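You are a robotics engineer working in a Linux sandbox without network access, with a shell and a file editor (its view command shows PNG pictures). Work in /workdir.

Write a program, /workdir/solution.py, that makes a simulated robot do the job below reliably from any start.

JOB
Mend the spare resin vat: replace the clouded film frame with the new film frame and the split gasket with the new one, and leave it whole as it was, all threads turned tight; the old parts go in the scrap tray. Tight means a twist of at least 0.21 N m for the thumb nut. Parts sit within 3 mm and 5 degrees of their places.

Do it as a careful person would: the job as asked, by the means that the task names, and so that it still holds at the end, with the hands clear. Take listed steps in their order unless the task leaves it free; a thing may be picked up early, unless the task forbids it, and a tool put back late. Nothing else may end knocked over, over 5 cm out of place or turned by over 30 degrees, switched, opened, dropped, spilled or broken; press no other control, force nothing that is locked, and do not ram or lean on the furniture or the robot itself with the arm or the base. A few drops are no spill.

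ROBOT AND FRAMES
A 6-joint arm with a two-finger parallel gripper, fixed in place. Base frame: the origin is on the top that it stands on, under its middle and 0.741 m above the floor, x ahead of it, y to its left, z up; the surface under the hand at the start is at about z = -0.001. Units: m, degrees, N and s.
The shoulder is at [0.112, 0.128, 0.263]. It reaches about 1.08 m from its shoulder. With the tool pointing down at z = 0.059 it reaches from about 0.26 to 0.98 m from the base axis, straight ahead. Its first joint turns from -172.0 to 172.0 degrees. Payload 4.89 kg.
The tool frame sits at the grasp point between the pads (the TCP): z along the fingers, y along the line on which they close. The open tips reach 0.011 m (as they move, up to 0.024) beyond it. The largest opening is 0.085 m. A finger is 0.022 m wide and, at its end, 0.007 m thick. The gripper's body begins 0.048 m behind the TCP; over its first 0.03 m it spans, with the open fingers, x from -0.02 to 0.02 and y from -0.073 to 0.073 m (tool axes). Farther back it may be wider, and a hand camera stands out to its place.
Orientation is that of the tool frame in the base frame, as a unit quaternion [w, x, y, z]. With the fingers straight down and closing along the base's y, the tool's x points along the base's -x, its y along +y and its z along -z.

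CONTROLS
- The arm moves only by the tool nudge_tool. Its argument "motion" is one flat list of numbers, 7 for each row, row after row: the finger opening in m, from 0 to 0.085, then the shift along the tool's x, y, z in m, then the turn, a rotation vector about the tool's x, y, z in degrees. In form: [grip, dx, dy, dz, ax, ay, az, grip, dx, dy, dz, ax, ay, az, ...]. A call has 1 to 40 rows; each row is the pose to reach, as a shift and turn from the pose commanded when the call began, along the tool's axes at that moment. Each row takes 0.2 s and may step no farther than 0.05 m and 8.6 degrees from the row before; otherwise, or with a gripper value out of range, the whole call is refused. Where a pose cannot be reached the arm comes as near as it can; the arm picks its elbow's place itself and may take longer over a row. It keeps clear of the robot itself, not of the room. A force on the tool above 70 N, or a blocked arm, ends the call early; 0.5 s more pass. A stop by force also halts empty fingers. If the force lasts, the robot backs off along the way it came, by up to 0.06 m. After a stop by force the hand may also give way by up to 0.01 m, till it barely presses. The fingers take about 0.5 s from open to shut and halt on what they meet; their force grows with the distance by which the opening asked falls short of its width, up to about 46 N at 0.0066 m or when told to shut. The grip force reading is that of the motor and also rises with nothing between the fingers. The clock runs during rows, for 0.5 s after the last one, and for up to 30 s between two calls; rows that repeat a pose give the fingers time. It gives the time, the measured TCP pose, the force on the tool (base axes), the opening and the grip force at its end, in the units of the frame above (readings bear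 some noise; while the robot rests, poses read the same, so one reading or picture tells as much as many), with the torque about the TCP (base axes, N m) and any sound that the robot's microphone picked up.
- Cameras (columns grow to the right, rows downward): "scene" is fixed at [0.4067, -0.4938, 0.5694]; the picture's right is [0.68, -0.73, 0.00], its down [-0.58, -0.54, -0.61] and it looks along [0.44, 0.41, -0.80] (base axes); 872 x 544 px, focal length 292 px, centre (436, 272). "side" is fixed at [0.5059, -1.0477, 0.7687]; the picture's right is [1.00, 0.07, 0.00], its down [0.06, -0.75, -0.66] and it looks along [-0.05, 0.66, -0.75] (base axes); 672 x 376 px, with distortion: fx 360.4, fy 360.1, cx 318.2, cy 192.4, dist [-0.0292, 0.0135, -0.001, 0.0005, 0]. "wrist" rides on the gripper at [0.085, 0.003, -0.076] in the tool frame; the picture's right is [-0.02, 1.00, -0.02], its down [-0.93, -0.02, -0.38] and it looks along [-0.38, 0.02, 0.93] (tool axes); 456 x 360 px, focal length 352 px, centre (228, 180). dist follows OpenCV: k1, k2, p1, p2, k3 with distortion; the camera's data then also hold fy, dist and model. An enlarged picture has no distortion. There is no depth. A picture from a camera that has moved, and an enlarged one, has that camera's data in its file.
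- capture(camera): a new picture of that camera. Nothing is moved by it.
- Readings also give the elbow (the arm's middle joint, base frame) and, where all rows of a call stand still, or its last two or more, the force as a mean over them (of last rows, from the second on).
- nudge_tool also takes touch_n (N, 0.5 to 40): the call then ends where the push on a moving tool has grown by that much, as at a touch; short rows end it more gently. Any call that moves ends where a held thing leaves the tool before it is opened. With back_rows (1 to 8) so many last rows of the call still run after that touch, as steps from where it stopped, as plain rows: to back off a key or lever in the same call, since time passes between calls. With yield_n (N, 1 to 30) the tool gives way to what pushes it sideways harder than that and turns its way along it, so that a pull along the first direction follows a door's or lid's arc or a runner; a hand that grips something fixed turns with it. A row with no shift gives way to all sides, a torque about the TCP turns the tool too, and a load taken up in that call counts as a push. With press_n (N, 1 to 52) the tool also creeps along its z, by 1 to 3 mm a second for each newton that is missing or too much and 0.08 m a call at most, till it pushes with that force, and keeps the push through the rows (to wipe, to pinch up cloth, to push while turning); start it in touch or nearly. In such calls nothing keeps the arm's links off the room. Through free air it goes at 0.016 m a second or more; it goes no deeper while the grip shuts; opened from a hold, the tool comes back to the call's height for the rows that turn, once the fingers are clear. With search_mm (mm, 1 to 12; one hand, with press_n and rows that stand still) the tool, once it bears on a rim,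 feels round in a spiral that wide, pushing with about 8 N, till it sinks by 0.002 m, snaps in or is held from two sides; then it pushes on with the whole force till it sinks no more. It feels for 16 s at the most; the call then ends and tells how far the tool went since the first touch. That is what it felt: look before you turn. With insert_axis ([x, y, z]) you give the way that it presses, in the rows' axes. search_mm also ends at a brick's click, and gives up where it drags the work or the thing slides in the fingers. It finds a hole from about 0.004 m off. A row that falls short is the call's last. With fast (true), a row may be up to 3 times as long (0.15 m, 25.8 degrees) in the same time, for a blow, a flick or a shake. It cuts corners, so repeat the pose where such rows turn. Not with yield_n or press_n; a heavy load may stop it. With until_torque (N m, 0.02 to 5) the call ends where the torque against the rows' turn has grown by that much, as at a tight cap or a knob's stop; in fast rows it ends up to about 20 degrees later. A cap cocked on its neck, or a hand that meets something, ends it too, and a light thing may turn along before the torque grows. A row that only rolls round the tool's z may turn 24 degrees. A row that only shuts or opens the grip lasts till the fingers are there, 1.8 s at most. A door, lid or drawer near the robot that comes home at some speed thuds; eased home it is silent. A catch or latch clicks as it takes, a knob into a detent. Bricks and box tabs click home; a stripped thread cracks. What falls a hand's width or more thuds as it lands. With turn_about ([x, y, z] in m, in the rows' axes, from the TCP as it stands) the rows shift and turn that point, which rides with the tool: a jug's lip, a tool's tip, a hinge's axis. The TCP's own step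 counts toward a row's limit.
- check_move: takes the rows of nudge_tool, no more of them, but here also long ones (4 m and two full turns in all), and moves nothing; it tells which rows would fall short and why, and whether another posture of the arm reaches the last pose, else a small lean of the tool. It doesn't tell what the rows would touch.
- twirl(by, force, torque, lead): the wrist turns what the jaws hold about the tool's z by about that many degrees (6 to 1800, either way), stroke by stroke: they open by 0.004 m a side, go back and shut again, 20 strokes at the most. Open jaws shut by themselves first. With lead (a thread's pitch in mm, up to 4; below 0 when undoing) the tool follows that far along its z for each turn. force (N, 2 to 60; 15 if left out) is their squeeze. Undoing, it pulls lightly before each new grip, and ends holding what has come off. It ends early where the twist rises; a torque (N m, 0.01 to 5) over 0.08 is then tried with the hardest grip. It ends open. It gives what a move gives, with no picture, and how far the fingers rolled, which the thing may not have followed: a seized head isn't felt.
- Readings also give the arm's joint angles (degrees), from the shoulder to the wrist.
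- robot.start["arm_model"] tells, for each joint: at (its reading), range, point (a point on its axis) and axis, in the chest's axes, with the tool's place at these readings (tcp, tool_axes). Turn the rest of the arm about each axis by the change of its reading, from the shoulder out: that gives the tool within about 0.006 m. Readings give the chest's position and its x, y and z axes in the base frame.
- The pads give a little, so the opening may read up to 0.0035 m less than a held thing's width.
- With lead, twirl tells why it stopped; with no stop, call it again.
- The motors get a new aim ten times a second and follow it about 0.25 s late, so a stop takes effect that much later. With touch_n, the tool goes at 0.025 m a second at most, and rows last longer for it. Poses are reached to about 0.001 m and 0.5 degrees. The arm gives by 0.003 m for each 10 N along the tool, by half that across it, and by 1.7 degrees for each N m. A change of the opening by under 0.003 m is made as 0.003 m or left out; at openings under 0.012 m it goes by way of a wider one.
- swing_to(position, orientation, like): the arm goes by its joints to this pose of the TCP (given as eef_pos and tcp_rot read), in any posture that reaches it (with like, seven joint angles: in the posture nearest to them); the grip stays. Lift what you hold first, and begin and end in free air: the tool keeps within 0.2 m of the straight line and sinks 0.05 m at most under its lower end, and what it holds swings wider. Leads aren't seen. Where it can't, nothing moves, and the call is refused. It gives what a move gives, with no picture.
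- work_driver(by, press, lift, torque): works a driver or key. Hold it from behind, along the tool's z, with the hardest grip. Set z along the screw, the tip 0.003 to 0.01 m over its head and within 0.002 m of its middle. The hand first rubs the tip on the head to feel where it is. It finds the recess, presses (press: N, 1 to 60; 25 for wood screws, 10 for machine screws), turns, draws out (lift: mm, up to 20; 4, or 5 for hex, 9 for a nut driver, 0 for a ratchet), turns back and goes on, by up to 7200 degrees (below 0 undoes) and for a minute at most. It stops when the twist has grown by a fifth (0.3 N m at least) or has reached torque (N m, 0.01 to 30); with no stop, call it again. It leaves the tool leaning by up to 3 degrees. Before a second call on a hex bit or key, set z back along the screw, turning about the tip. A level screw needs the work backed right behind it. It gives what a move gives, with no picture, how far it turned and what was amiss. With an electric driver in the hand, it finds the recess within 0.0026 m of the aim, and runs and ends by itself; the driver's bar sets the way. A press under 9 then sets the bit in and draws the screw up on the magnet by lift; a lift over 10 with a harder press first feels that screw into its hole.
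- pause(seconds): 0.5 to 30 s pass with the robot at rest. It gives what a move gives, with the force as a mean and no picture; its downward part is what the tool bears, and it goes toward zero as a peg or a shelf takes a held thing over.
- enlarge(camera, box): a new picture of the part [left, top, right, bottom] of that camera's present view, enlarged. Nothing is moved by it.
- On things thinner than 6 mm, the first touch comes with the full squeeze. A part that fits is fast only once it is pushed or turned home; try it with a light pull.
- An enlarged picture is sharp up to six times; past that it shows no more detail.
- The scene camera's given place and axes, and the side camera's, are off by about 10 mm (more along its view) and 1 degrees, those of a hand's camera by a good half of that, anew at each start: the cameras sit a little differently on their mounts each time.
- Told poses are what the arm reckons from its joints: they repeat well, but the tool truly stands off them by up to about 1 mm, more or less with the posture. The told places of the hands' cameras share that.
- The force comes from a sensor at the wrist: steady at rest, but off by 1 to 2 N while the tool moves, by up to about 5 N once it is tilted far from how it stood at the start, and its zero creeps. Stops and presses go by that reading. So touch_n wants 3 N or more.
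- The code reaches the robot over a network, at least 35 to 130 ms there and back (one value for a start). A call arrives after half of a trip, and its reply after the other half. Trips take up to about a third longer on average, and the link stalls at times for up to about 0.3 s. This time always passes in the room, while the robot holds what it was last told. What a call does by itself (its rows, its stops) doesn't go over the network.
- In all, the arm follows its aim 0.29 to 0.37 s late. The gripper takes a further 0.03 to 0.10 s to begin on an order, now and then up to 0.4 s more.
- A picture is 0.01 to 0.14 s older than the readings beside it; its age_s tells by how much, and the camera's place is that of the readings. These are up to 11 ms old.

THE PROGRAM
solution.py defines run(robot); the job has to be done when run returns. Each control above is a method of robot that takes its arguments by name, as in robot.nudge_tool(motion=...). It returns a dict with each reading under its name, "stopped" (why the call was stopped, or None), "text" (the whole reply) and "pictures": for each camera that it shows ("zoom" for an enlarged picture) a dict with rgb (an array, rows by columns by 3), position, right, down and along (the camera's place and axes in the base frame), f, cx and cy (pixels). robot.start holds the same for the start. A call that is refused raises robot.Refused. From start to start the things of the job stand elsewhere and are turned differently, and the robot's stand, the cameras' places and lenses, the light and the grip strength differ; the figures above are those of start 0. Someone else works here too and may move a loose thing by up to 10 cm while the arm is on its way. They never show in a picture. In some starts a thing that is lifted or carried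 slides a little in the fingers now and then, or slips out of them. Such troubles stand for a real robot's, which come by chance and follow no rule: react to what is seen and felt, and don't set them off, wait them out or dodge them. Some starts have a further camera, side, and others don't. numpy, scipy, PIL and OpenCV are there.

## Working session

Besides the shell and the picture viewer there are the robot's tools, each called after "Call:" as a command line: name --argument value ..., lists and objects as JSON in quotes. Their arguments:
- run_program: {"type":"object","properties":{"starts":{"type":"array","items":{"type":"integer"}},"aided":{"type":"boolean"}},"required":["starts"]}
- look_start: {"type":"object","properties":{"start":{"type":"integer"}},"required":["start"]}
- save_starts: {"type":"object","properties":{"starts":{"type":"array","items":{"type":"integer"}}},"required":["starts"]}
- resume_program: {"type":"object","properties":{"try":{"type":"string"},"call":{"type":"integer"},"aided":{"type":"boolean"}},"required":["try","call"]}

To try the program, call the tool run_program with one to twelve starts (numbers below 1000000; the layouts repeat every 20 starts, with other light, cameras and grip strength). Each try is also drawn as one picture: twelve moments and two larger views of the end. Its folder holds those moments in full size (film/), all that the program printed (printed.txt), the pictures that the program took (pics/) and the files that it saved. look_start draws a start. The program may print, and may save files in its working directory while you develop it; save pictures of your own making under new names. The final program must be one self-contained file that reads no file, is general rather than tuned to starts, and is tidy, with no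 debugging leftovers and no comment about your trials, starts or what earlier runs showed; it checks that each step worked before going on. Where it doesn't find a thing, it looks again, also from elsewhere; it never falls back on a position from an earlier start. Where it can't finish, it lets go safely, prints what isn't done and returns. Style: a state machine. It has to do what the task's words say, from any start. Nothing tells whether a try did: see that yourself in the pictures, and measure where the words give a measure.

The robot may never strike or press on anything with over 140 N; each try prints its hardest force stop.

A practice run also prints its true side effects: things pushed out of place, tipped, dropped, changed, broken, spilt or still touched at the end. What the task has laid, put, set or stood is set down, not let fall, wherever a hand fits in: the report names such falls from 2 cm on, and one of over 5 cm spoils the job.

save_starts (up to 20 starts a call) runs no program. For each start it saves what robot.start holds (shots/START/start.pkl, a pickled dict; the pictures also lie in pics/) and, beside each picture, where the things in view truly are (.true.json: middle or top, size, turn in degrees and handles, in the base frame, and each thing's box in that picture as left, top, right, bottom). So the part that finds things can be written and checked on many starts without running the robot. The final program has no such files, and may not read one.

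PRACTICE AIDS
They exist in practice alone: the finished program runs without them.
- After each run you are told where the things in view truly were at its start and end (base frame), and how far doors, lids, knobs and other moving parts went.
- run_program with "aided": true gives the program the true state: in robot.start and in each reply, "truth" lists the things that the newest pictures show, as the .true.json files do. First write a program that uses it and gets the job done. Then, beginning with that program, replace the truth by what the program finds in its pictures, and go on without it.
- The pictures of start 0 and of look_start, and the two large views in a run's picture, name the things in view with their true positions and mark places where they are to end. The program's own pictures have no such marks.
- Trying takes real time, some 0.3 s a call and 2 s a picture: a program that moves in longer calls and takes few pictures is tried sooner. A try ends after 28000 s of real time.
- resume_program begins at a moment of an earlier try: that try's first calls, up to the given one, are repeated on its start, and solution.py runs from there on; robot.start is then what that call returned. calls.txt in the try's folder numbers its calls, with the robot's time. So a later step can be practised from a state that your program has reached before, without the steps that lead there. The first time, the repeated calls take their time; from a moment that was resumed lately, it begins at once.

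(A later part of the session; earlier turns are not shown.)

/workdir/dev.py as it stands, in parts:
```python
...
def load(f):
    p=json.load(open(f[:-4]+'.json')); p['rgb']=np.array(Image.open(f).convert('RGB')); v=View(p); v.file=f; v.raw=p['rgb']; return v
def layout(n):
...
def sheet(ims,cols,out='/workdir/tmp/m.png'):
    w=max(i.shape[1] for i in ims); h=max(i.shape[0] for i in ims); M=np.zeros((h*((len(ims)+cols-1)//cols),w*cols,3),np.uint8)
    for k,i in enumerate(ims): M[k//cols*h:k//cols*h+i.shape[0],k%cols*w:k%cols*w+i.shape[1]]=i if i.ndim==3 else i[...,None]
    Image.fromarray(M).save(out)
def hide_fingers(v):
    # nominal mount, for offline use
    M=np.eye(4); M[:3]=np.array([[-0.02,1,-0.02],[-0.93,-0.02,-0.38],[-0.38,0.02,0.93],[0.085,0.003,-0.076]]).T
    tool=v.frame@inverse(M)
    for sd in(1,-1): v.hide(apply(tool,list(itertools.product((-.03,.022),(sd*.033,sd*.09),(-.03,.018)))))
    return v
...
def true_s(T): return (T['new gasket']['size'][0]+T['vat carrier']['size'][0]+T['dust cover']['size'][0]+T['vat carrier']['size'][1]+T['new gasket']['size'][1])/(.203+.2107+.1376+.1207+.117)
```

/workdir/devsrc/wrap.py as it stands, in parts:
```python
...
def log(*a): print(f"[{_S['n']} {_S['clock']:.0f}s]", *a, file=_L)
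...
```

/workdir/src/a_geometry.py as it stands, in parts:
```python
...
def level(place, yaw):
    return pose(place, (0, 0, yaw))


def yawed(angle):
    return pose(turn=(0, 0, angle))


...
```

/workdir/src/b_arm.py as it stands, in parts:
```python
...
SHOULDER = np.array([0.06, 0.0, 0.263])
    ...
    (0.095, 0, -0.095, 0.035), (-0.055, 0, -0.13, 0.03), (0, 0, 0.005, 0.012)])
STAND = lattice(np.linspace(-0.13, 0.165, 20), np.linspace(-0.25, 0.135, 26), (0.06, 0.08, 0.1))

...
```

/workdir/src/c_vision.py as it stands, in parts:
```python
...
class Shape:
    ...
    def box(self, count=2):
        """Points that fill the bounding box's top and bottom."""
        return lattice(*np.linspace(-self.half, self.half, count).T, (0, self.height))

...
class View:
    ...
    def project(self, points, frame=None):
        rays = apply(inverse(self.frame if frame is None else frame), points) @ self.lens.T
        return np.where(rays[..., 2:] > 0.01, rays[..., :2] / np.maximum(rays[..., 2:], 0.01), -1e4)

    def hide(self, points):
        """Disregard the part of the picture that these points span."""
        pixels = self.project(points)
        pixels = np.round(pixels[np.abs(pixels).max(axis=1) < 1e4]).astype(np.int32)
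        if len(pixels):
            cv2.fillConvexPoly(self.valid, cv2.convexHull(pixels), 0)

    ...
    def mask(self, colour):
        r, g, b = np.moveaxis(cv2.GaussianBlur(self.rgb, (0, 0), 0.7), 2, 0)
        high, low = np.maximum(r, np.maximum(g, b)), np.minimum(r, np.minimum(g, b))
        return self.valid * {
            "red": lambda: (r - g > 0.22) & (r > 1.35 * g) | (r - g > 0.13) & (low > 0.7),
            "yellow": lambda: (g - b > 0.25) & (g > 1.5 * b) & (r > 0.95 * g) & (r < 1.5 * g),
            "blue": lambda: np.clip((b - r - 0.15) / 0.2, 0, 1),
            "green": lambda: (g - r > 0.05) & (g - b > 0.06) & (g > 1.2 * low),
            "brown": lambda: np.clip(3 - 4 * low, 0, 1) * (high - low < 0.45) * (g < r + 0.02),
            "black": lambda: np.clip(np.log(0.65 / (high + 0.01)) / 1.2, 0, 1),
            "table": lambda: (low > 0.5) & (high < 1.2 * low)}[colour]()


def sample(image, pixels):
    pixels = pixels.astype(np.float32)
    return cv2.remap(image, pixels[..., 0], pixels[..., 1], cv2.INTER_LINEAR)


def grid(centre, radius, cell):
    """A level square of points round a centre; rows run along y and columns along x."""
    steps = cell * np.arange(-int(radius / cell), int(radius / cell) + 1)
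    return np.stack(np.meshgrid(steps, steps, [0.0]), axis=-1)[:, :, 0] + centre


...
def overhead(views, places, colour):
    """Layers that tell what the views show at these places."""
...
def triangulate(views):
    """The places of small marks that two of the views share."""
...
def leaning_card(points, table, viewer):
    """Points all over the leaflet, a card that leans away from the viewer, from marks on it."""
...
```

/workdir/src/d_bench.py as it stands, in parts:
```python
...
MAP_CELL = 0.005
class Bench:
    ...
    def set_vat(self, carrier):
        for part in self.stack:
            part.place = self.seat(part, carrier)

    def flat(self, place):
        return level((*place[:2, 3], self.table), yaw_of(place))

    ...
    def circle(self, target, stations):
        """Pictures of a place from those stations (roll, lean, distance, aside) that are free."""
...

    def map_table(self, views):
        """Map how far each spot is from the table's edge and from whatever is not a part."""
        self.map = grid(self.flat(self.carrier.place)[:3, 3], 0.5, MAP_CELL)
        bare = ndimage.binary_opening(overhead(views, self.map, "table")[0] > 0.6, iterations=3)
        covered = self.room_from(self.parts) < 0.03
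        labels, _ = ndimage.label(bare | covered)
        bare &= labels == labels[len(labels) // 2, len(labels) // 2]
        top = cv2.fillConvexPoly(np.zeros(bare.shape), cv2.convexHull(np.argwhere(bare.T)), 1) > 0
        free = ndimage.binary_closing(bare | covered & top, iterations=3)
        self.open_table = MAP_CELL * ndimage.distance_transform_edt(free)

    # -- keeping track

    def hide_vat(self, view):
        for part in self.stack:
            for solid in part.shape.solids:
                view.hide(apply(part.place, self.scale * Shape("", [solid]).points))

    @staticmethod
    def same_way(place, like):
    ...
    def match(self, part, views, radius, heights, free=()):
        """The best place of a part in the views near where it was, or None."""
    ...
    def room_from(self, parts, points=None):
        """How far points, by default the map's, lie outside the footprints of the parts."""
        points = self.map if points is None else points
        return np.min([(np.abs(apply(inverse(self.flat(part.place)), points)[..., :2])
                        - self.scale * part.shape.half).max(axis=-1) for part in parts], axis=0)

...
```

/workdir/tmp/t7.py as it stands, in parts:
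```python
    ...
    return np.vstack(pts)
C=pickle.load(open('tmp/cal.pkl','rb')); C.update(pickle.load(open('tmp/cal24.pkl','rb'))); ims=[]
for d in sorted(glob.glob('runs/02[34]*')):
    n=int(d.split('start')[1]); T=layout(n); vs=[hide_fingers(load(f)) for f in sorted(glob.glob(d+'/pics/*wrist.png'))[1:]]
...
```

Call:
run_program --starts '[10,3,13,11]' --aided true

```text
start 10: the program ran to its end; ended at 756 s after 577 calls; force stops 0; side effects: spare vat tub on the floor; picture: runs/026_start10/film.png
truly, at the start (base frame, m): vat carrier middle [0.589, 0.155, 0.028], turned 39.0 degrees; new film frame middle [0.348, 0.106, 0.008], turned 25.0 degrees; new gasket middle [0.285, 0.242, 0.008], turned 25.0 degrees; vat body middle [0.589, 0.155, 0.03], turned 39.0 degrees; dust cover middle [0.589, 0.155, 0.054], turned 39.0 degrees; thumb nut middle [0.52, 0.099, 0.056], turned 39.0 degrees; thumb nut middle [0.659, 0.211, 0.056], turned -10.0 degrees; clouded film frame middle [0.589, 0.155, 0.019], turned 39.0 degrees; split gasket middle [0.589, 0.155, 0.022], turned 39.0 degrees; scrap tray top [0.841, 0.317, 0.002], turned 11.0 degrees
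truly, at the end (base frame, m): vat carrier middle [0.588, 0.155, 0.028], turned 38.0 degrees; new film frame middle [0.588, 0.154, 0.019], turned 38.0 degrees; new gasket middle [0.588, 0.154, 0.022], turned 38.0 degrees; vat body middle [0.846, -0.183, -0.726], turned -128.0 degrees; dust cover middle [0.509, 0.265, 0.011], turned 38.0 degrees; thumb nut middle [0.766, 0.105, 0.007], turned -152.0 degrees; thumb nut middle [0.62, 0.335, 0.007], turned -176.0 degrees; clouded film frame middle [0.855, 0.257, 0.012], turned -168.0 degrees; split gasket middle [0.831, 0.377, 0.012], turned 11.0 degrees; scrap tray top [0.841, 0.317, 0.002], turned 11.0 degrees
Stopped: the vat body is not to be seen. Not done: fit the body, tighten the first nut, tighten the second nut, put the vat back, fit the cover.
['99:CHEAT vat body', '382:the new gasket does not go into its seat', '447:the vat body is not to be seen', '479:the vat body is not to be seen', '511:the vat body is not to be seen', '543:the vat body is not to be seen', '575:the vat body is not to be seen']

start 3: the program ran to its end; ended at 468 s after 323 calls; force stops 0; side effects: none; picture: runs/026_start3/film.png
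truly, at the start (base frame, m): vat carrier middle [0.518, 0.028, 0.03], turned 10.0 degrees; new film frame middle [0.372, 0.051, 0.009], turned 3.0 degrees; new gasket middle [0.363, 0.201, 0.009], turned 3.0 degrees; vat body middle [0.518, 0.028, 0.032], turned 10.0 degrees; dust cover middle [0.518, 0.028, 0.056], turned 10.0 degrees; thumb nut middle [0.428, 0.013, 0.06], turned 167.0 degrees; thumb nut middle [0.608, 0.044, 0.059], turned -29.0 degrees; clouded film frame middle [0.518, 0.028, 0.02], turned 10.0 degrees; split gasket middle [0.518, 0.028, 0.023], turned 10.0 degrees; scrap tray top [0.879, 0.179, 0.002], turned 4.0 degrees; leaflet middle [0.431, 0.396, 0.138], turned -2.0 degrees
truly, at the end (base frame, m): vat carrier middle [0.607, 0.031, 0.029], turned 8.0 degrees; new film frame middle [0.372, 0.051, 0.009], turned 3.0 degrees; new gasket middle [0.363, 0.201, 0.009], turned 3.0 degrees; vat body middle [0.168, 0.222, 0.014], turned 102.0 degrees; dust cover middle [0.572, 0.178, 0.011], turned 10.0 degrees; thumb nut middle [0.698, 0.159, 0.007], turned -5.0 degrees; thumb nut middle [0.698, 0.218, 0.007], turned -176.0 degrees; clouded film frame middle [0.608, 0.031, 0.019], turned 8.0 degrees; split gasket middle [0.608, 0.031, 0.022], turned 8.0 degrees; scrap tray top [0.879, 0.179, 0.002], turned 4.0 degrees; leaflet middle [0.431, 0.396, 0.138], turned -2.0 degrees
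Stopped: there is nothing under the vat body. Not done: take the body off, scrap the split gasket, scrap the clouded frame, free the new parts, fit the new frame, fit the new gasket, fit the body, tighten the first nut, tighten the second nut, put the vat back, fit the cover.
['99:CHEAT vat body', '115:CHEAT vat body', '123:CHEAT vat body', '286:there is nothing under the vat body', '293:there is nothing under the vat body', '300:there is nothing under the vat body', '307:there is nothing under the vat body', '314:there is nothing under the vat body', '321:there is nothing under the vat body']

start 13: the program ran to its end; ended at 395 s after 303 calls; force stops 0; side effects: spare vat old gasket was dropped, not set down; picture: runs/026_start13/film.png
truly, at the start (base frame, m): vat carrier middle [0.16, -0.665, 0.029], turned 119.0 degrees; new film frame middle [0.239, -0.873, 0.009], turned 99.0 degrees; new gasket middle [0.091, -0.895, 0.009], turned 99.0 degrees; vat body middle [0.16, -0.665, 0.031], turned 119.0 degrees; dust cover middle [0.16, -0.665, 0.054], turned 119.0 degrees; thumb nut middle [0.204, -0.742, 0.057], turned 108.0 degrees; thumb nut middle [0.117, -0.587, 0.057], turned 155.0 degrees; clouded film frame middle [0.16, -0.665, 0.02], turned 119.0 degrees; split gasket middle [0.16, -0.665, 0.022], turned 119.0 degrees; scrap tray top [0.182, -0.282, 0.003], turned 99.0 degrees; scrap tray middle [0.182, -0.282, 0.014], turned 99.0 degrees; leaflet middle [-0.127, -0.573, 0.133], turned 98.0 degrees
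truly, at the end (base frame, m): vat carrier middle [0.16, -0.664, 0.029], turned 119.0 degrees; new film frame middle [0.239, -0.873, 0.009], turned 99.0 degrees; new gasket middle [0.091, -0.895, 0.009], turned 99.0 degrees; vat body middle [0.117, -0.49, 0.015], turned -176.0 degrees; dust cover middle [0.27, -0.586, 0.012], turned 119.0 degrees; thumb nut middle [0.355, -0.516, 0.008], turned -60.0 degrees; thumb nut middle [0.331, -0.699, 0.008], turned -19.0 degrees; clouded film frame middle [0.16, -0.664, 0.02], turned 119.0 degrees; split gasket middle [0.132, -0.322, 0.026], turned 100.0 degrees; scrap tray top [0.182, -0.277, 0.003], turned 98.0 degrees; scrap tray middle [0.182, -0.277, 0.014], turned 98.0 degrees; leaflet middle [-0.127, -0.573, 0.133], turned 98.0 degrees
Stopped: the split gasket is out of reach. Not done: scrap the split gasket, scrap the clouded frame, free the new parts, fit the new frame, fit the new gasket, fit the body, tighten the first nut, tighten the second nut, put the vat back, fit the cover.
['178:CHEAT vat body', '257:CHEAT vat body', '296:something is in the way of the split gasket', '297:the split gasket is out of reach', '298:the split gasket is out of reach', '299:the split gasket is out of reach', '300:the split gasket is out of reach', '301:the split gasket is out of reach']

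start 11: the program ran to its end; ended at 403 s after 314 calls; force stops 0; side effects: none; picture: runs/026_start11/film.png
truly, at the start (base frame, m): vat carrier middle [0.324, 0.08, 0.039], turned -28.0 degrees; new film frame middle [0.312, 0.129, 0.01], turned 10.0 degrees; new gasket middle [0.287, 0.276, 0.01], turned 9.0 degrees; vat body middle [0.324, 0.08, 0.043], turned -27.0 degrees; dust cover middle [0.325, 0.081, 0.067], turned -28.0 degrees; thumb nut middle [0.242, 0.125, 0.066], turned 35.0 degrees; thumb nut middle [0.404, 0.039, 0.072], turned -28.0 degrees; clouded film frame middle [0.324, 0.079, 0.031], turned -27.0 degrees; split gasket middle [0.324, 0.079, 0.034], turned -27.0 degrees; scrap tray top [0.817, 0.278, 0.003], turned -5.0 degrees; scrap tray middle [0.817, 0.278, 0.014], turned -5.0 degrees; leaflet middle [0.43, 0.535, 0.141], turned 10.0 degrees
truly, at the end (base frame, m): vat carrier middle [0.557, 0.117, 0.03], turned -28.0 degrees; new film frame middle [0.312, 0.129, 0.01], turned 10.0 degrees; new gasket middle [0.287, 0.276, 0.01], turned 9.0 degrees; vat body middle [0.511, 0.037, 0.025], turned -31.0 degrees; dust cover middle [0.506, 0.303, 0.012], turned -28.0 degrees; thumb nut middle [0.614, 0.224, 0.008], turned -102.0 degrees; thumb nut middle [0.641, 0.288, 0.008], turned 138.0 degrees; clouded film frame middle [0.557, 0.117, 0.021], turned -28.0 degrees; split gasket middle [0.557, 0.117, 0.024], turned -28.0 degrees; scrap tray top [0.817, 0.278, 0.003], turned -5.0 degrees; scrap tray middle [0.817, 0.278, 0.014], turned -5.0 degrees
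Stopped: the arm cannot get there. Not done: take the body off, scrap the split gasket, scrap the clouded frame, free the new parts, fit the new frame, fit the new gasket, fit the body, tighten the first nut, tighten the second nut, put the vat back, fit the cover.
['100:CHEAT vat body', '117:CHEAT vat body', '125:CHEAT vat body', '292:the arm cannot get there', '296:the arm cannot get there', '300:the arm cannot get there', '304:the arm cannot get there', '308:the arm cannot get there', '312:the arm cannot get there']
```

```bash
cd /workdir && cat > lg <<'E'
#!/bin/bash
# lg run from to [grep]
awk -v a=$2 -v b=$3 '{ if (match($0,/^\[[0-9]+/)) n=substr($0,2,RLENGTH-1)+0; if (n>=a && n<=b) print }' runs/$1/log.txt | grep -E "${4:-.}" | sed 's/stopped in row \([0-9]*\): the force on the tool changed.*/TOUCH r\1/; s/  */ /g' | cut -c1-${W:-210}
E
chmod +x lg; ./lg 026_start10 95 430 "STATE|found|plan|SETB|tray"; ./lg 026_start10 262 275
```

```text
[95 96s] STATE stand the vat free
[95 96s] STATE take the first nut off
[99 101s] found vat body (589.0,155.0,13.2 y39.0 t0.0) ERR [ 0. 0. -0.3] yaw 0.0 truetilt 0
[103 103s] found thumb nut (658.2,209.6,46.2 y38.7 t0.0) ERR [-0.8 -1.4 -0.8] yaw 48.7 truetilt 0
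[105 103s] plan thumb nut grip (0.0,0.0,29.5 y0.0 t0.0) goal (663.5,64.5,-2.8 y38.7 t0.0) strain [0.0, 0.0]
[167 205s] plan thumb nut grip (0.0,0.0,29.5 y0.0 t0.0) goal (618.5,334.5,-2.8 y-4.7 t0.0) strain [np.float64(0.91), np.float64(0.31)]
[174 219s] STATE take the second nut off
[178 222s] found vat body (588.7,153.6,13.2 y38.4 t0.0) ERR [-0.3 -0.4 -0.3] yaw 0.4 truetilt 0
[182 224s] found thumb nut (518.7,99.1,46.2 y38.7 t0.0) ERR [-0.3 0.1 -0.8] yaw 0.7 truetilt 0
[184 224s] plan thumb nut grip (0.0,0.0,29.5 y0.0 t0.0) goal (663.5,64.5,-2.8 y38.7 t0.0) strain [0.0, 0.0]
[255 346s] plan thumb nut grip (0.0,0.0,29.5 y0.0 t0.0) goal (673.5,69.5,-2.8 y-16.2 t0.0) strain [np.float64(0.91), np.float64(0.99)]
[262 360s] STATE take the body off
[266 363s] found vat body (587.2,154.2,13.2 y37.8 t0.0) ERR [-0.8 -0.8 -0.3] yaw -0.2 truetilt 0
[268 363s] plan vat body grip (0.0,-41.4,42.5 y0.0 t0.0) goal (778.5,39.5,-2.8 y37.8 t0.0) strain [0.0, 0.0]
[281 394s] STATE scrap the split gasket
[290 404s] tray (841.8,316.6,-2.8 y11.4 t0.0) [{'name': 'scrap tray', 'top': [0.841, 0.317, 0.002], 'size': [0.258, 0.277], 'yaw': 11.0}, {'name': 'scrap tray', 'centre': [0.841, 0.317, 0.012], 'size': [0.269, 
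[294 408s] found split gasket (586.7,154.7,10.2 y37.8 t0.0) ERR [-1.3 -0.3 -1.3] yaw -0.2 truetilt 0
[296 408s] plan split gasket grip (-38.9,-55.9,30.0 y180.0 t0.0) goal (829.7,376.8,0.2 y11.4 t0.0) strain [0.0, 0.0]
[308 433s] STATE scrap the clouded frame
[316 440s] tray (842.1,316.6,-2.8 y11.4 t0.0) [{'name': 'scrap tray', 'top': [0.841, 0.317, 0.002], 'size': [0.258, 0.277], 'yaw': 11.0}, {'name': 'scrap tray', 'centre': [0.841, 0.317, 0.012], 'size': [0.269, 
[320 444s] found clouded frame (586.9,155.2,7.2 y37.8 t0.0) ERR [-1.1 0.2 -1.3] yaw -0.2 truetilt 0
[322 444s] plan clouded frame grip (0.0,-55.9,30.0 y0.0 t0.0) goal (854.2,256.4,0.2 y-168.6 t0.0) strain [0.0, 0.0]
[336 479s] STATE free the new parts
[336 479s] STATE fit the new frame
[340 483s] found carrier (587.8,153.2,-2.8 y37.9 t0.0) ERR [-0.2 -1.8 -0.3] yaw -0.1 truetilt 0
[344 486s] found new frame (347.6,105.5,-2.8 y24.8 t0.0) ERR [-0.4 -0.5 -0.3] yaw -0.2 truetilt 0
[346 486s] plan new frame grip (0.0,-55.9,30.0 y0.0 t0.0) goal (587.8,153.2,7.2 y37.9 t0.0) strain [0.0, 0.0]
[362 515s] found new frame (588.0,153.0,7.2 y37.8 t0.0) ERR [-0. -1. -1.3] yaw -0.2 truetilt 0
[362 515s] STATE fit the new gasket
[366 517s] found new frame (588.1,153.1,7.2 y37.8 t0.0) ERR [ 0.1 -0.9 -1.3] yaw -0.2 truetilt 0
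[370 520s] found new gasket (285.1,241.7,-2.8 y24.8 t0.0) ERR [ 0.1 -0.3 -0.3] yaw -0.2 truetilt 0
[372 520s] plan new gasket grip (38.9,55.9,30.0 y180.0 t0.0) goal (587.8,153.2,10.2 y37.9 t0.0) strain [0.0, 0.0]
[382 544s] SETBACK put_on the new gasket does not go into its seat
[385 546s] plan new gasket grip (38.9,55.9,30.0 y180.0 t0.0) goal (348.5,309.5,-2.8 y37.9 t0.0) strain [0.0, np.float64(0.23)]
[391 559s] STATE fit the new gasket
[395 563s] found new frame (588.1,153.1,7.2 y37.8 t0.0) ERR [ 0.1 -0.9 -1.3] yaw -0.2 truetilt 0
[399 566s] found new gasket (348.4,309.5,-2.8 y37.9 t0.0) ERR [-0.6 -0.5 -0.3] yaw -0.1 truetilt 0
[401 566s] plan new gasket grip (-38.9,-55.9,30.0 y180.0 t0.0) goal (587.8,153.2,10.2 y37.9 t0.0) strain [0.0, 0.0]
[417 596s] found new gasket (587.1,154.2,10.2 y38.2 t0.0) ERR [-0.9 0.2 -1.3] yaw 0.2 truetilt 0
[417 596s] STATE fit the body
[421 597s] found new gasket (587.3,154.3,10.2 y38.3 t0.0) ERR [-0.7 0.3 -1.3] yaw 0.3 truetilt 0
[262 360s] . n 4 [0.6732, 0.0693, 0.1067] j6 -169.9 F [-0.1, 0.0, -0.1] T [-0.02, 0.01, -0.03] w 0.0367 
[262 360s] STATE take the body off
[265 363s] . n 7 [0.5745, 0.134, 0.2352] j6 -128.1 F [0.3, 0.1, -0.1] T [-0.03, 0.06, 0.0] w 0.0853 
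[266 363s] spot black [(0.64, '(588.7,153.6,13.2 y40.0 t0.0)')]
[266 363s] fit black 1 (587.2,154.2,13.2 y37.8 t0.0) scale [0.9986 0.9986] sup 0.78
[266 363s] found vat body (587.2,154.2,13.2 y37.8 t0.0) ERR [-0.8 -0.8 -0.3] yaw -0.2 truetilt 0
[268 363s] plan vat body grip (0.0,-41.4,42.5 y0.0 t0.0) goal (778.5,39.5,-2.8 y37.8 t0.0) strain [0.0, 0.0]
[270 370s] . n 22 [0.5964, 0.1268, 0.1702] j6 24.7 F [-0.5, 0.2, 0.6] T [-0.07, -0.05, 0.02] w 0.0212 
[271 374s] . n 17 [0.6123, 0.1218, 0.1191] j6 140.8 F [0.0, 0.3, 0.5] T [-0.06, 0.02, 0.0] w 0.0212 
[272 375s] . n 1 [0.6128, 0.1219, 0.0854] j6 140.8 F [-0.2, 0.0, 0.7] T [-0.03, -0.01, 0.01] w 0.0212 
[273 377s] . n 6 {'touch_n': 6} [0.6129, 0.122, 0.0559] j6 140.9 F [0.2, 0.2, 0.8] T [-0.06, 0.03, -0.01] w 0.0212 
[274 378s] . n 1 [0.6128, 0.1219, 0.056] j6 140.9 F [0.2, 0.01, 1.06] T [-0.11, 0.07, -0.01] w 0.0083 
[275 381s] . n 13 {'touch_n': 10} [0.6123, 0.1215, 0.1193] j6 140.9 F [0.0, 0.2, -3.7] T [-0.19, -0.07, 0.0] w 0.0083 
```

View /workdir/runs/026_start10/film.png

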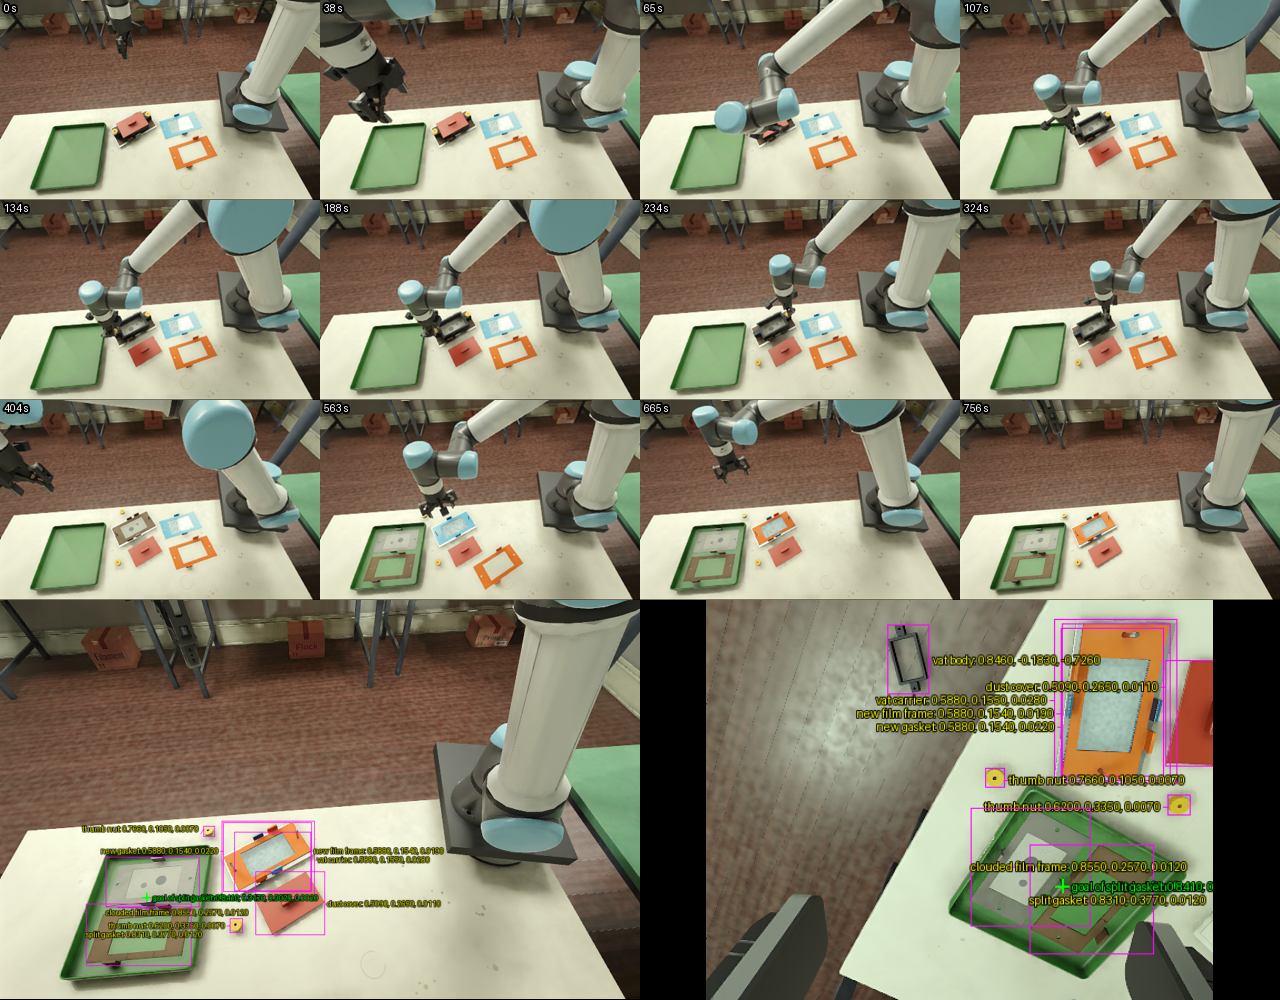

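```bash
cd /workdir && W=300 ./lg 026_start10 379 382; echo; ./lg 026_start3 272 293 "plan|\. |SETB"; echo; ./lg 026_start11 280 296 "plan|\. |SETB|short"; echo; ./lg 026_start13 278 297 "tray|plan|\. |SETB|short"
```

```text
[380 536s] . n 11 [0.5839, 0.2209, 0.1073] j6 -28.6 F [-0.3, 0.1, 0.0] T [0.0, -0.01, -0.01] w 0.0047 
[381 539s] . n 22 {'touch_n': 4} [0.5841, 0.2214, 0.087] j6 -28.6 F [-0.3, 0.2, 0.0] T [-0.02, -0.03, -0.01] w 0.0047 TOUCH r9
[382 544s] . n 3 {'press_n': 4, 'search_mm': 5} [0.5835, 0.2214, 0.0684] j6 -28.5 F [-0.76, 0.36, 1.33] T [-0.01, -0.05, -0.03] w 0.0047 stopped in row 3: it sank and bears again, or is held from two sides; the tool went since the first touch: [-0.0006, -0.0001, -0.0175]
[382 544s] SETBACK put_on the new gasket does not go into its seat
[382 544s] RECOVER

[273 371s] . n 10 [0.6126, 0.0237, 0.2389] j6 -110.5 F [-0.1, -0.2, -0.6] T [0.04, 0.01, -0.03] w 0.0851 
[276 371s] plan vat body grip (5.1,-42.3,44.6 y180.0 t12.0) goal (143.0,218.6,-2.7 y98.3 t0.0) strain [0.0, np.float64(0.39)]
[278 376s] . n 15 [0.6186, -0.0104, 0.1239] j6 -20.9 F [-0.3, -0.3, 0.3] T [0.06, -0.05, -0.01] w 0.0221 
[279 377s] . n 1 [0.6186, -0.0102, 0.0883] j6 -21.0 F [-0.3, -0.8, -0.6] T [0.11, -0.01, -0.02] w 0.0221 
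[280 379s] . n 7 {'touch_n': 6} [0.6188, -0.01, 0.0583] j6 -21.0 F [-0.1, -0.6, -0.1] T [0.09, -0.02, -0.01] w 0.0221 
[281 380s] . n 1 [0.6188, -0.01, 0.0583] j6 -21.0 F [0.09, -0.34, 0.48] T [-0.04, -0.22, -0.01] w 0.0088 
[282 384s] . n 14 {'touch_n': 10} [0.6186, -0.0098, 0.1232] j6 -20.9 F [-0.7, -0.6, -5.1] T [-0.09, -0.13, -0.03] w 0.0088 
[284 389s] . n 21 [0.1994, 0.2338, 0.1985] j6 -55.1 F [0.5, -0.4, -3.6] T [0.13, -0.08, -0.01] w 0.0088 out of reach, approached as far as the arm can: row 19 (row 19: the arm would meet the robot's body; short
[285 394s] . n 22 {'touch_n': 7} [0.1996, 0.2346, 0.1328] j6 -54.7 F [0.0, 0.1, -3.6] T [0.09, -0.15, 0.01] w 0.0088 
[286 396s] . n 8 {'touch_n': 7} [0.1991, 0.234, 0.1091] j6 -54.7 F [0.1, -0.3, -4.0] T [0.1, -0.14, 0.04] w 0.0088 
[286 396s] SETBACK take_off there is nothing under the vat body
[287 400s] . n 18 {'touch_n': 10} [0.1994, 0.2344, 0.199] j6 -54.7 F [0.2, 0.0, -4.8] T [0.04, -0.15, -0.01] w 0.0088 
[289 400s] plan vat body grip (5.1,-42.3,44.6 y180.0 t12.0) goal (153.0,233.6,-2.7 y115.0 t0.0) strain [0.0, 0.0]
[291 403s] . n 5 [0.2061, 0.2608, 0.1991] j6 -67.2 F [-0.7, -0.1, -3.4] T [0.12, -0.27, 0.02] w 0.0088 
[292 408s] . n 22 {'touch_n': 7} [0.2059, 0.2604, 0.1333] j6 -67.1 F [-0.2, -0.2, -3.6] T [0.15, -0.16, 0.02] w 0.0088 
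[293 410s] . n 8 {'touch_n': 7} [0.2056, 0.2602, 0.1096] j6 -67.1 F [-0.3, -0.5, -3.3] T [0.21, -0.18, 0.02] w 0.0088 
[293 410s] SETBACK recover there is nothing under the vat body

[282 381s] . n 16 [0.5577, 0.1, 0.2364] j6 -66.0 F [-0.4, -0.8, 0.3] T [0.12, -0.06, 0.01] w 0.0853 
[285 381s] plan vat body grip (0.0,42.6,43.0 y0.0 t0.0) goal (50.2,328.5,-0.6 y131.9 t0.0) strain [0.0, 0.0]
[287 385s] . n 14 [0.5384, 0.0785, 0.1248] j6 21.1 F [-0.7, -1.9, 0.1] T [0.28, -0.11, 0.03] w 0.022 
[288 386s] . n 1 [0.5383, 0.0785, 0.0895] j6 21.1 F [-0.8, -0.6, 0.2] T [0.1, -0.13, 0.01] w 0.022 
[289 388s] . n 7 {'touch_n': 6} [0.538, 0.0783, 0.0592] j6 21.0 F [-0.8, -0.9, 1.2] T [0.13, -0.12, 0.01] w 0.022 
[290 389s] . n 1 [0.538, 0.0782, 0.0593] j6 21.2 F [-0.91, -1.38, 1.68] T [0.0, -0.41, -0.05] w 0.0087 
[291 393s] . n 14 {'touch_n': 10} [0.5379, 0.0785, 0.1243] j6 21.4 F [-0.2, -0.7, -5.0] T [-0.05, 0.04, 0.0] w 0.0087 
[292 393s] short row 5, 6, 7, 8 (row 5: the arm would meet the robot's body; short by 0.009 m and 0.0 degrees; another posture of the arm reaches the last pose)
[292 393s] SETBACK take_off the arm cannot get there
[293 394s] . n 2 {'touch_n': 10} [0.5381, 0.0779, 0.1342] j6 21.3 F [-0.8, -1.0, -5.3] T [-0.03, -0.03, 0.0] w 0.0087 
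[295 394s] plan vat body grip (0.0,42.6,43.0 y0.0 t0.0) goal (50.2,328.5,-0.6 y132.0 t0.0) strain [0.0, 0.0]
[296 394s] short row 5, 6, 7, 8 (row 5: the arm would meet the robot's body; short by 0.009 m and 0.0 degrees; another posture of the arm reaches the last pose)
[296 394s] SETBACK recover the arm cannot get there

[280 365s] . n 15 [0.1782, -0.4181, 0.3663] j6 167.7 F [0.1, 0.9, 0.1] T [-0.11, 0.02, 0.0] w 0.0853 
[281 365s] tray (181.8,-276.6,-1.3 y98.0 t0.0) [{'name': 'scrap tray', 'top': [0.182, -0.277, 0.003], 'size': [0.264, 0.293], 'yaw': 98.0}, {'name': 'scrap tray', 'centre': [0.182, -0.277, 0.014], 'size': [0.27
[284 370s] . n 17 [0.1935, -0.6648, 0.1975] j6 60.5 F [0.1, 0.7, 0.2] T [-0.09, 0.03, 0.02] w 0.0853 
[287 370s] plan split gasket grip (-38.8,-55.7,30.0 y0.0 t0.0) goal (121.2,-285.2,1.7 y98.0 t0.0) strain [0.0, np.float64(4.3)]
[289 374s] . n 14 [0.2275, -0.6718, 0.1076] j6 -25.9 F [0.2, 0.0, 1.1] T [0.02, 0.02, 0.01] w 0.018 
[290 375s] . n 1 [0.2282, -0.6713, 0.071] j6 -25.8 F [0.0, 0.1, 0.5] T [0.01, -0.01, 0.0] w 0.018 
[291 377s] . n 6 {'touch_n': 6} [0.228, -0.6718, 0.0417] j6 -25.8 F [0.0, 0.3, 0.8] T [-0.02, 0.01, 0.0] w 0.018 
[292 378s] . n 1 [0.228, -0.6717, 0.0417] j6 -26.0 F [0.42, 0.35, 0.86] T [0.01, -0.05, 0.03] w 0.0047 
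[293 381s] . n 14 {'touch_n': 7} [0.2277, -0.6719, 0.1081] j6 -25.9 F [0.1, 0.2, -0.9] T [-0.02, -0.02, 0.0] w 0.0047 
[295 384s] . n 12 [0.1849, -0.3371, 0.1179] j6 -10.6 F [16.4, -63.3, 9.2] T [-1.24, -0.37, 0.24] w 0.0047 
[296 386s] . n 22 {'touch_n': 4} [0.1852, -0.34, 0.1053] j6 -10.7 F [3.7, -15.4, -2.6] T [-0.79, -0.17, 0.12] w 0.0047 TOUCH r6
[296 386s] SETBACK scrap something is in the way of the split gasket
[297 388s] . n 3 {'touch_n': 7} [0.185, -0.3389, 0.1156] j6 -10.9 F [2.4, -13.8, -3.0] T [-0.94, -0.26, 0.22] w 0.0047 
[297 388s] SETBACK recover the split gasket is out of reach
```

```bash
cd /workdir && cat >> dev.py <<'E'
import io
class FakeRobot:
    class Refused(Exception): pass
def state(f):
    CL={c.__name__:c for c in (Job,Arm,Bench,Hand,Part,Shape,Solid,View)}
    class U(pickle.Unpickler):
        def persistent_load(s,k): return FakeRobot() if k=='robot' else CL.get(k) or globals()[k]
    return U(open(f,'rb')).load()
def states(run): return sorted(glob.glob(f'/workdir/runs/{run}/state_*.pkl'),key=lambda f:int(f.split('_')[-1][:-4]))
def wrists(run,E=None):
    vs=[hide_fingers(load(f)) for f in sorted(glob.glob(f'/workdir/runs/{run}/pics/*wrist.png'),key=lambda f:int(os.path.basename(f).split('_')[0]))[1:]]
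    if E is not None:
        for v in vs: v.frame=v.frame@E
    return vs
E
cat > tmp/t10.py <<'E'
from dev import *
j=state(states('026_start13')[-1]); vs=wrists('026_start13',j.bench.mount_error); box=eval(sys.argv[1]); ims=[]
for v in vs:
    p=v.project(np.array([.16,-.2,.1]))
    if not(20<p[0]<430 and 20<p[1]<340): continue
    k=2; im=cv2.resize(np.clip(v.rgb**.5*230,0,255).astype(np.uint8),None,fx=k,fy=k,interpolation=cv2.INTER_CUBIC)
    for z in box[2]:
        P=v.project(np.array([(-.05,box[1],z),(box[0],box[1],z),(box[0],0,z)]))*k; cv2.polylines(im,[P.astype(np.int32)],False,(255,0,0),1)
    ims.append(cv2.getRectSubPix(im,(400,400),tuple(p*k)))
print(len(ims)); sheet(ims[-8:],4)
E
./py tmp/t10.py "[.16,-.21,(.06,.10)]"
```

```text
5
```

View /workdir/tmp/m.png

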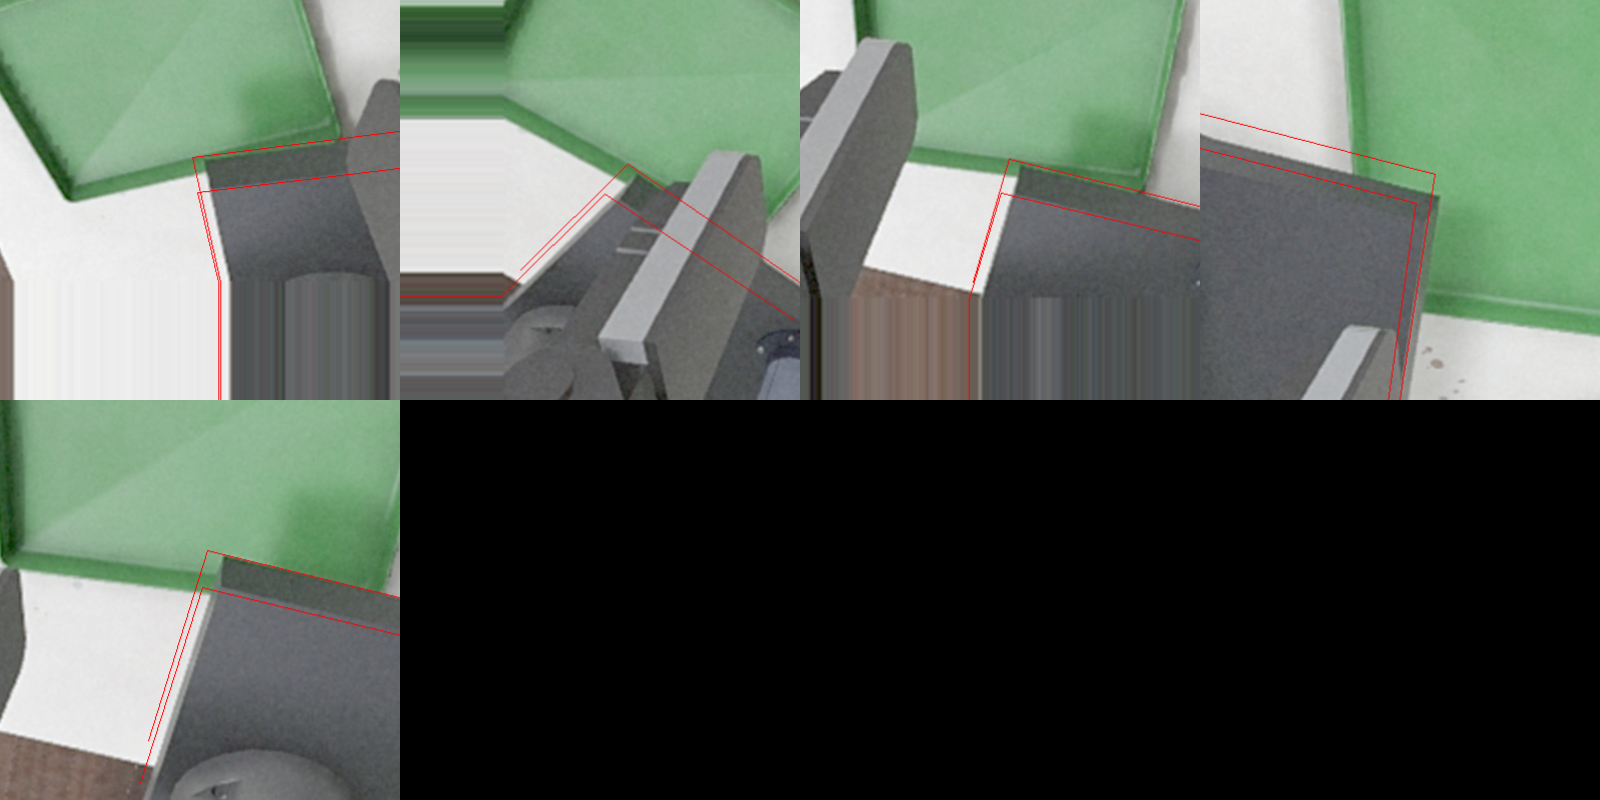

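```bash
cd /workdir && python3 - <<'E'
p='src/d_bench.py'; s=open(p).read()
a=s.index('    def map_table('); b=s.index('    # -- keeping track')
s=s[:a]+'''    def map_table(self, views):
        """Map how far each spot is from the table's edge and from whatever is not a part."""
        self.map = grid(self.flat(self.carrier.place)[:3, 3], 0.55, MAP_CELL)
        bare, tray, seen = [overhead(views, self.map, colour)[0] > 0.6 for colour in ("table", "green", "any")]
        covered = self.room_from(self.parts) < 0.025
        against = seen * np.where(bare, -1, 2 * ~(covered | ndimage.binary_dilation(tray, iterations=5)))
        free = ndimage.binary_closing(bare | covered, iterations=3)

        def edge(yaw):
            """The straight cut in this direction that takes off most of what is not table."""
            out = np.maximum(0, (self.map - self.carrier.place[:3, 3]) @ yawed(yaw)[:3, 0] // MAP_CELL).astype(int)
            gain = np.cumsum(np.bincount(out.ravel(), against.ravel())[::-1])[::-1]
            return gain.max(), out < gain.argmax()
        front = max(range(360), key=lambda yaw: edge(yaw)[0])
        for turn in range(0, 360, 90):
            free &= edge(front + turn)[1]
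        self.open_table = MAP_CELL * ndimage.distance_transform_edt(free)

'''+s[b:]
open(p,'w').write(s)
p='src/c_vision.py'; s=open(p).read()
s=s.replace('''(high < 1.2 * low)}[colour]()''','''(high < 1.2 * low),
            "any": lambda: 1}[colour]()''')
open(p,'w').write(s)
p='src/b_arm.py'; s=open(p).read()
s=s.replace("np.linspace(-0.13, 0.165, 20), np.linspace(-0.25, 0.135, 26), (0.06, 0.08, 0.1))","np.linspace(-0.15, 0.15, 31), np.linspace(-0.21, 0.13, 35), np.linspace(0.06, 0.1, 5))")
open(p,'w').write(s)
E
cat > tmp/t11.py <<'E'
from dev import *
C=pickle.load(open('tmp/cal.pkl','rb')); C.update(pickle.load(open('tmp/cal24.pkl','rb'))); ims=[]
j=state(states('026_start10')[1]); b=j.bench
for d in sorted(glob.glob('runs/02[34]*'))+['runs/026_start10','runs/026_start3']:
    n=int(d.split('start')[1]); T=layout(n); r=d[5:]
    if '026' in d: vs=wrists(r,state(states(r)[1]).bench.mount_error)[1:21]
    else: vs=wrists(r,C[n][2])[:-2]
    b.scale=true_s(T); b.table=-.002; F=lambda k:b.flat(level(T[k]['centre'],T[k]['yaw']))
    b.set_vat(F('vat carrier')); b.new_frame.place=F('new film frame'); b.new_gasket.place=F('new gasket')
    m=triangulate(vs); m=m[(abs(m[:,2]-.16)<.13)&(np.linalg.norm((m-b.carrier.place[:3,3])[:,:2],axis=1)>.15)]
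    L=leaning_card(m,b.table,b.carrier.place[:3,3])
    for v in vs: v.hide(L); b.hide_vat(v)
    t=time.time(); b.map_table(vs); t=time.time()-t
    W=[sample(v.valid,v.project(b.map))[...,None] for v in vs]; im=sum(w*sample(v.rgb,v.project(b.map)) for w,v in zip(W,vs))/(sum(W)+1e-3)
    im=cv2.resize(np.clip(im*200,0,255).astype(np.uint8),None,fx=2,fy=2)
    cs,_=cv2.findContours(cv2.resize(np.uint8(b.open_table>0),None,fx=2,fy=2),cv2.RETR_LIST,cv2.CHAIN_APPROX_NONE); cv2.drawContours(im,cs,-1,(255,0,255),1)
    for p in L[::7]: cv2.circle(im,tuple(((p-b.map[0,0])[:2]/MAP_CELL*2).astype(int).tolist()),0,(255,255,0))
    cv2.circle(im,tuple(((SHOULDER-b.map[0,0])[:2]/MAP_CELL*2).astype(int).tolist()),int(.36*400),(0,255,255)); cv2.circle(im,tuple(((SHOULDER-b.map[0,0])[:2]/MAP_CELL*2).astype(int).tolist()),int(.88*400),(0,255,255))
    im=im[::-1].copy(); cv2.putText(im,str(n),(5,20),0,.7,(255,255,255),2); ims.append(im)
print(t); sheet(ims,4)
E
./py tmp/t11.py
```

```text
0.4764387607574463
```

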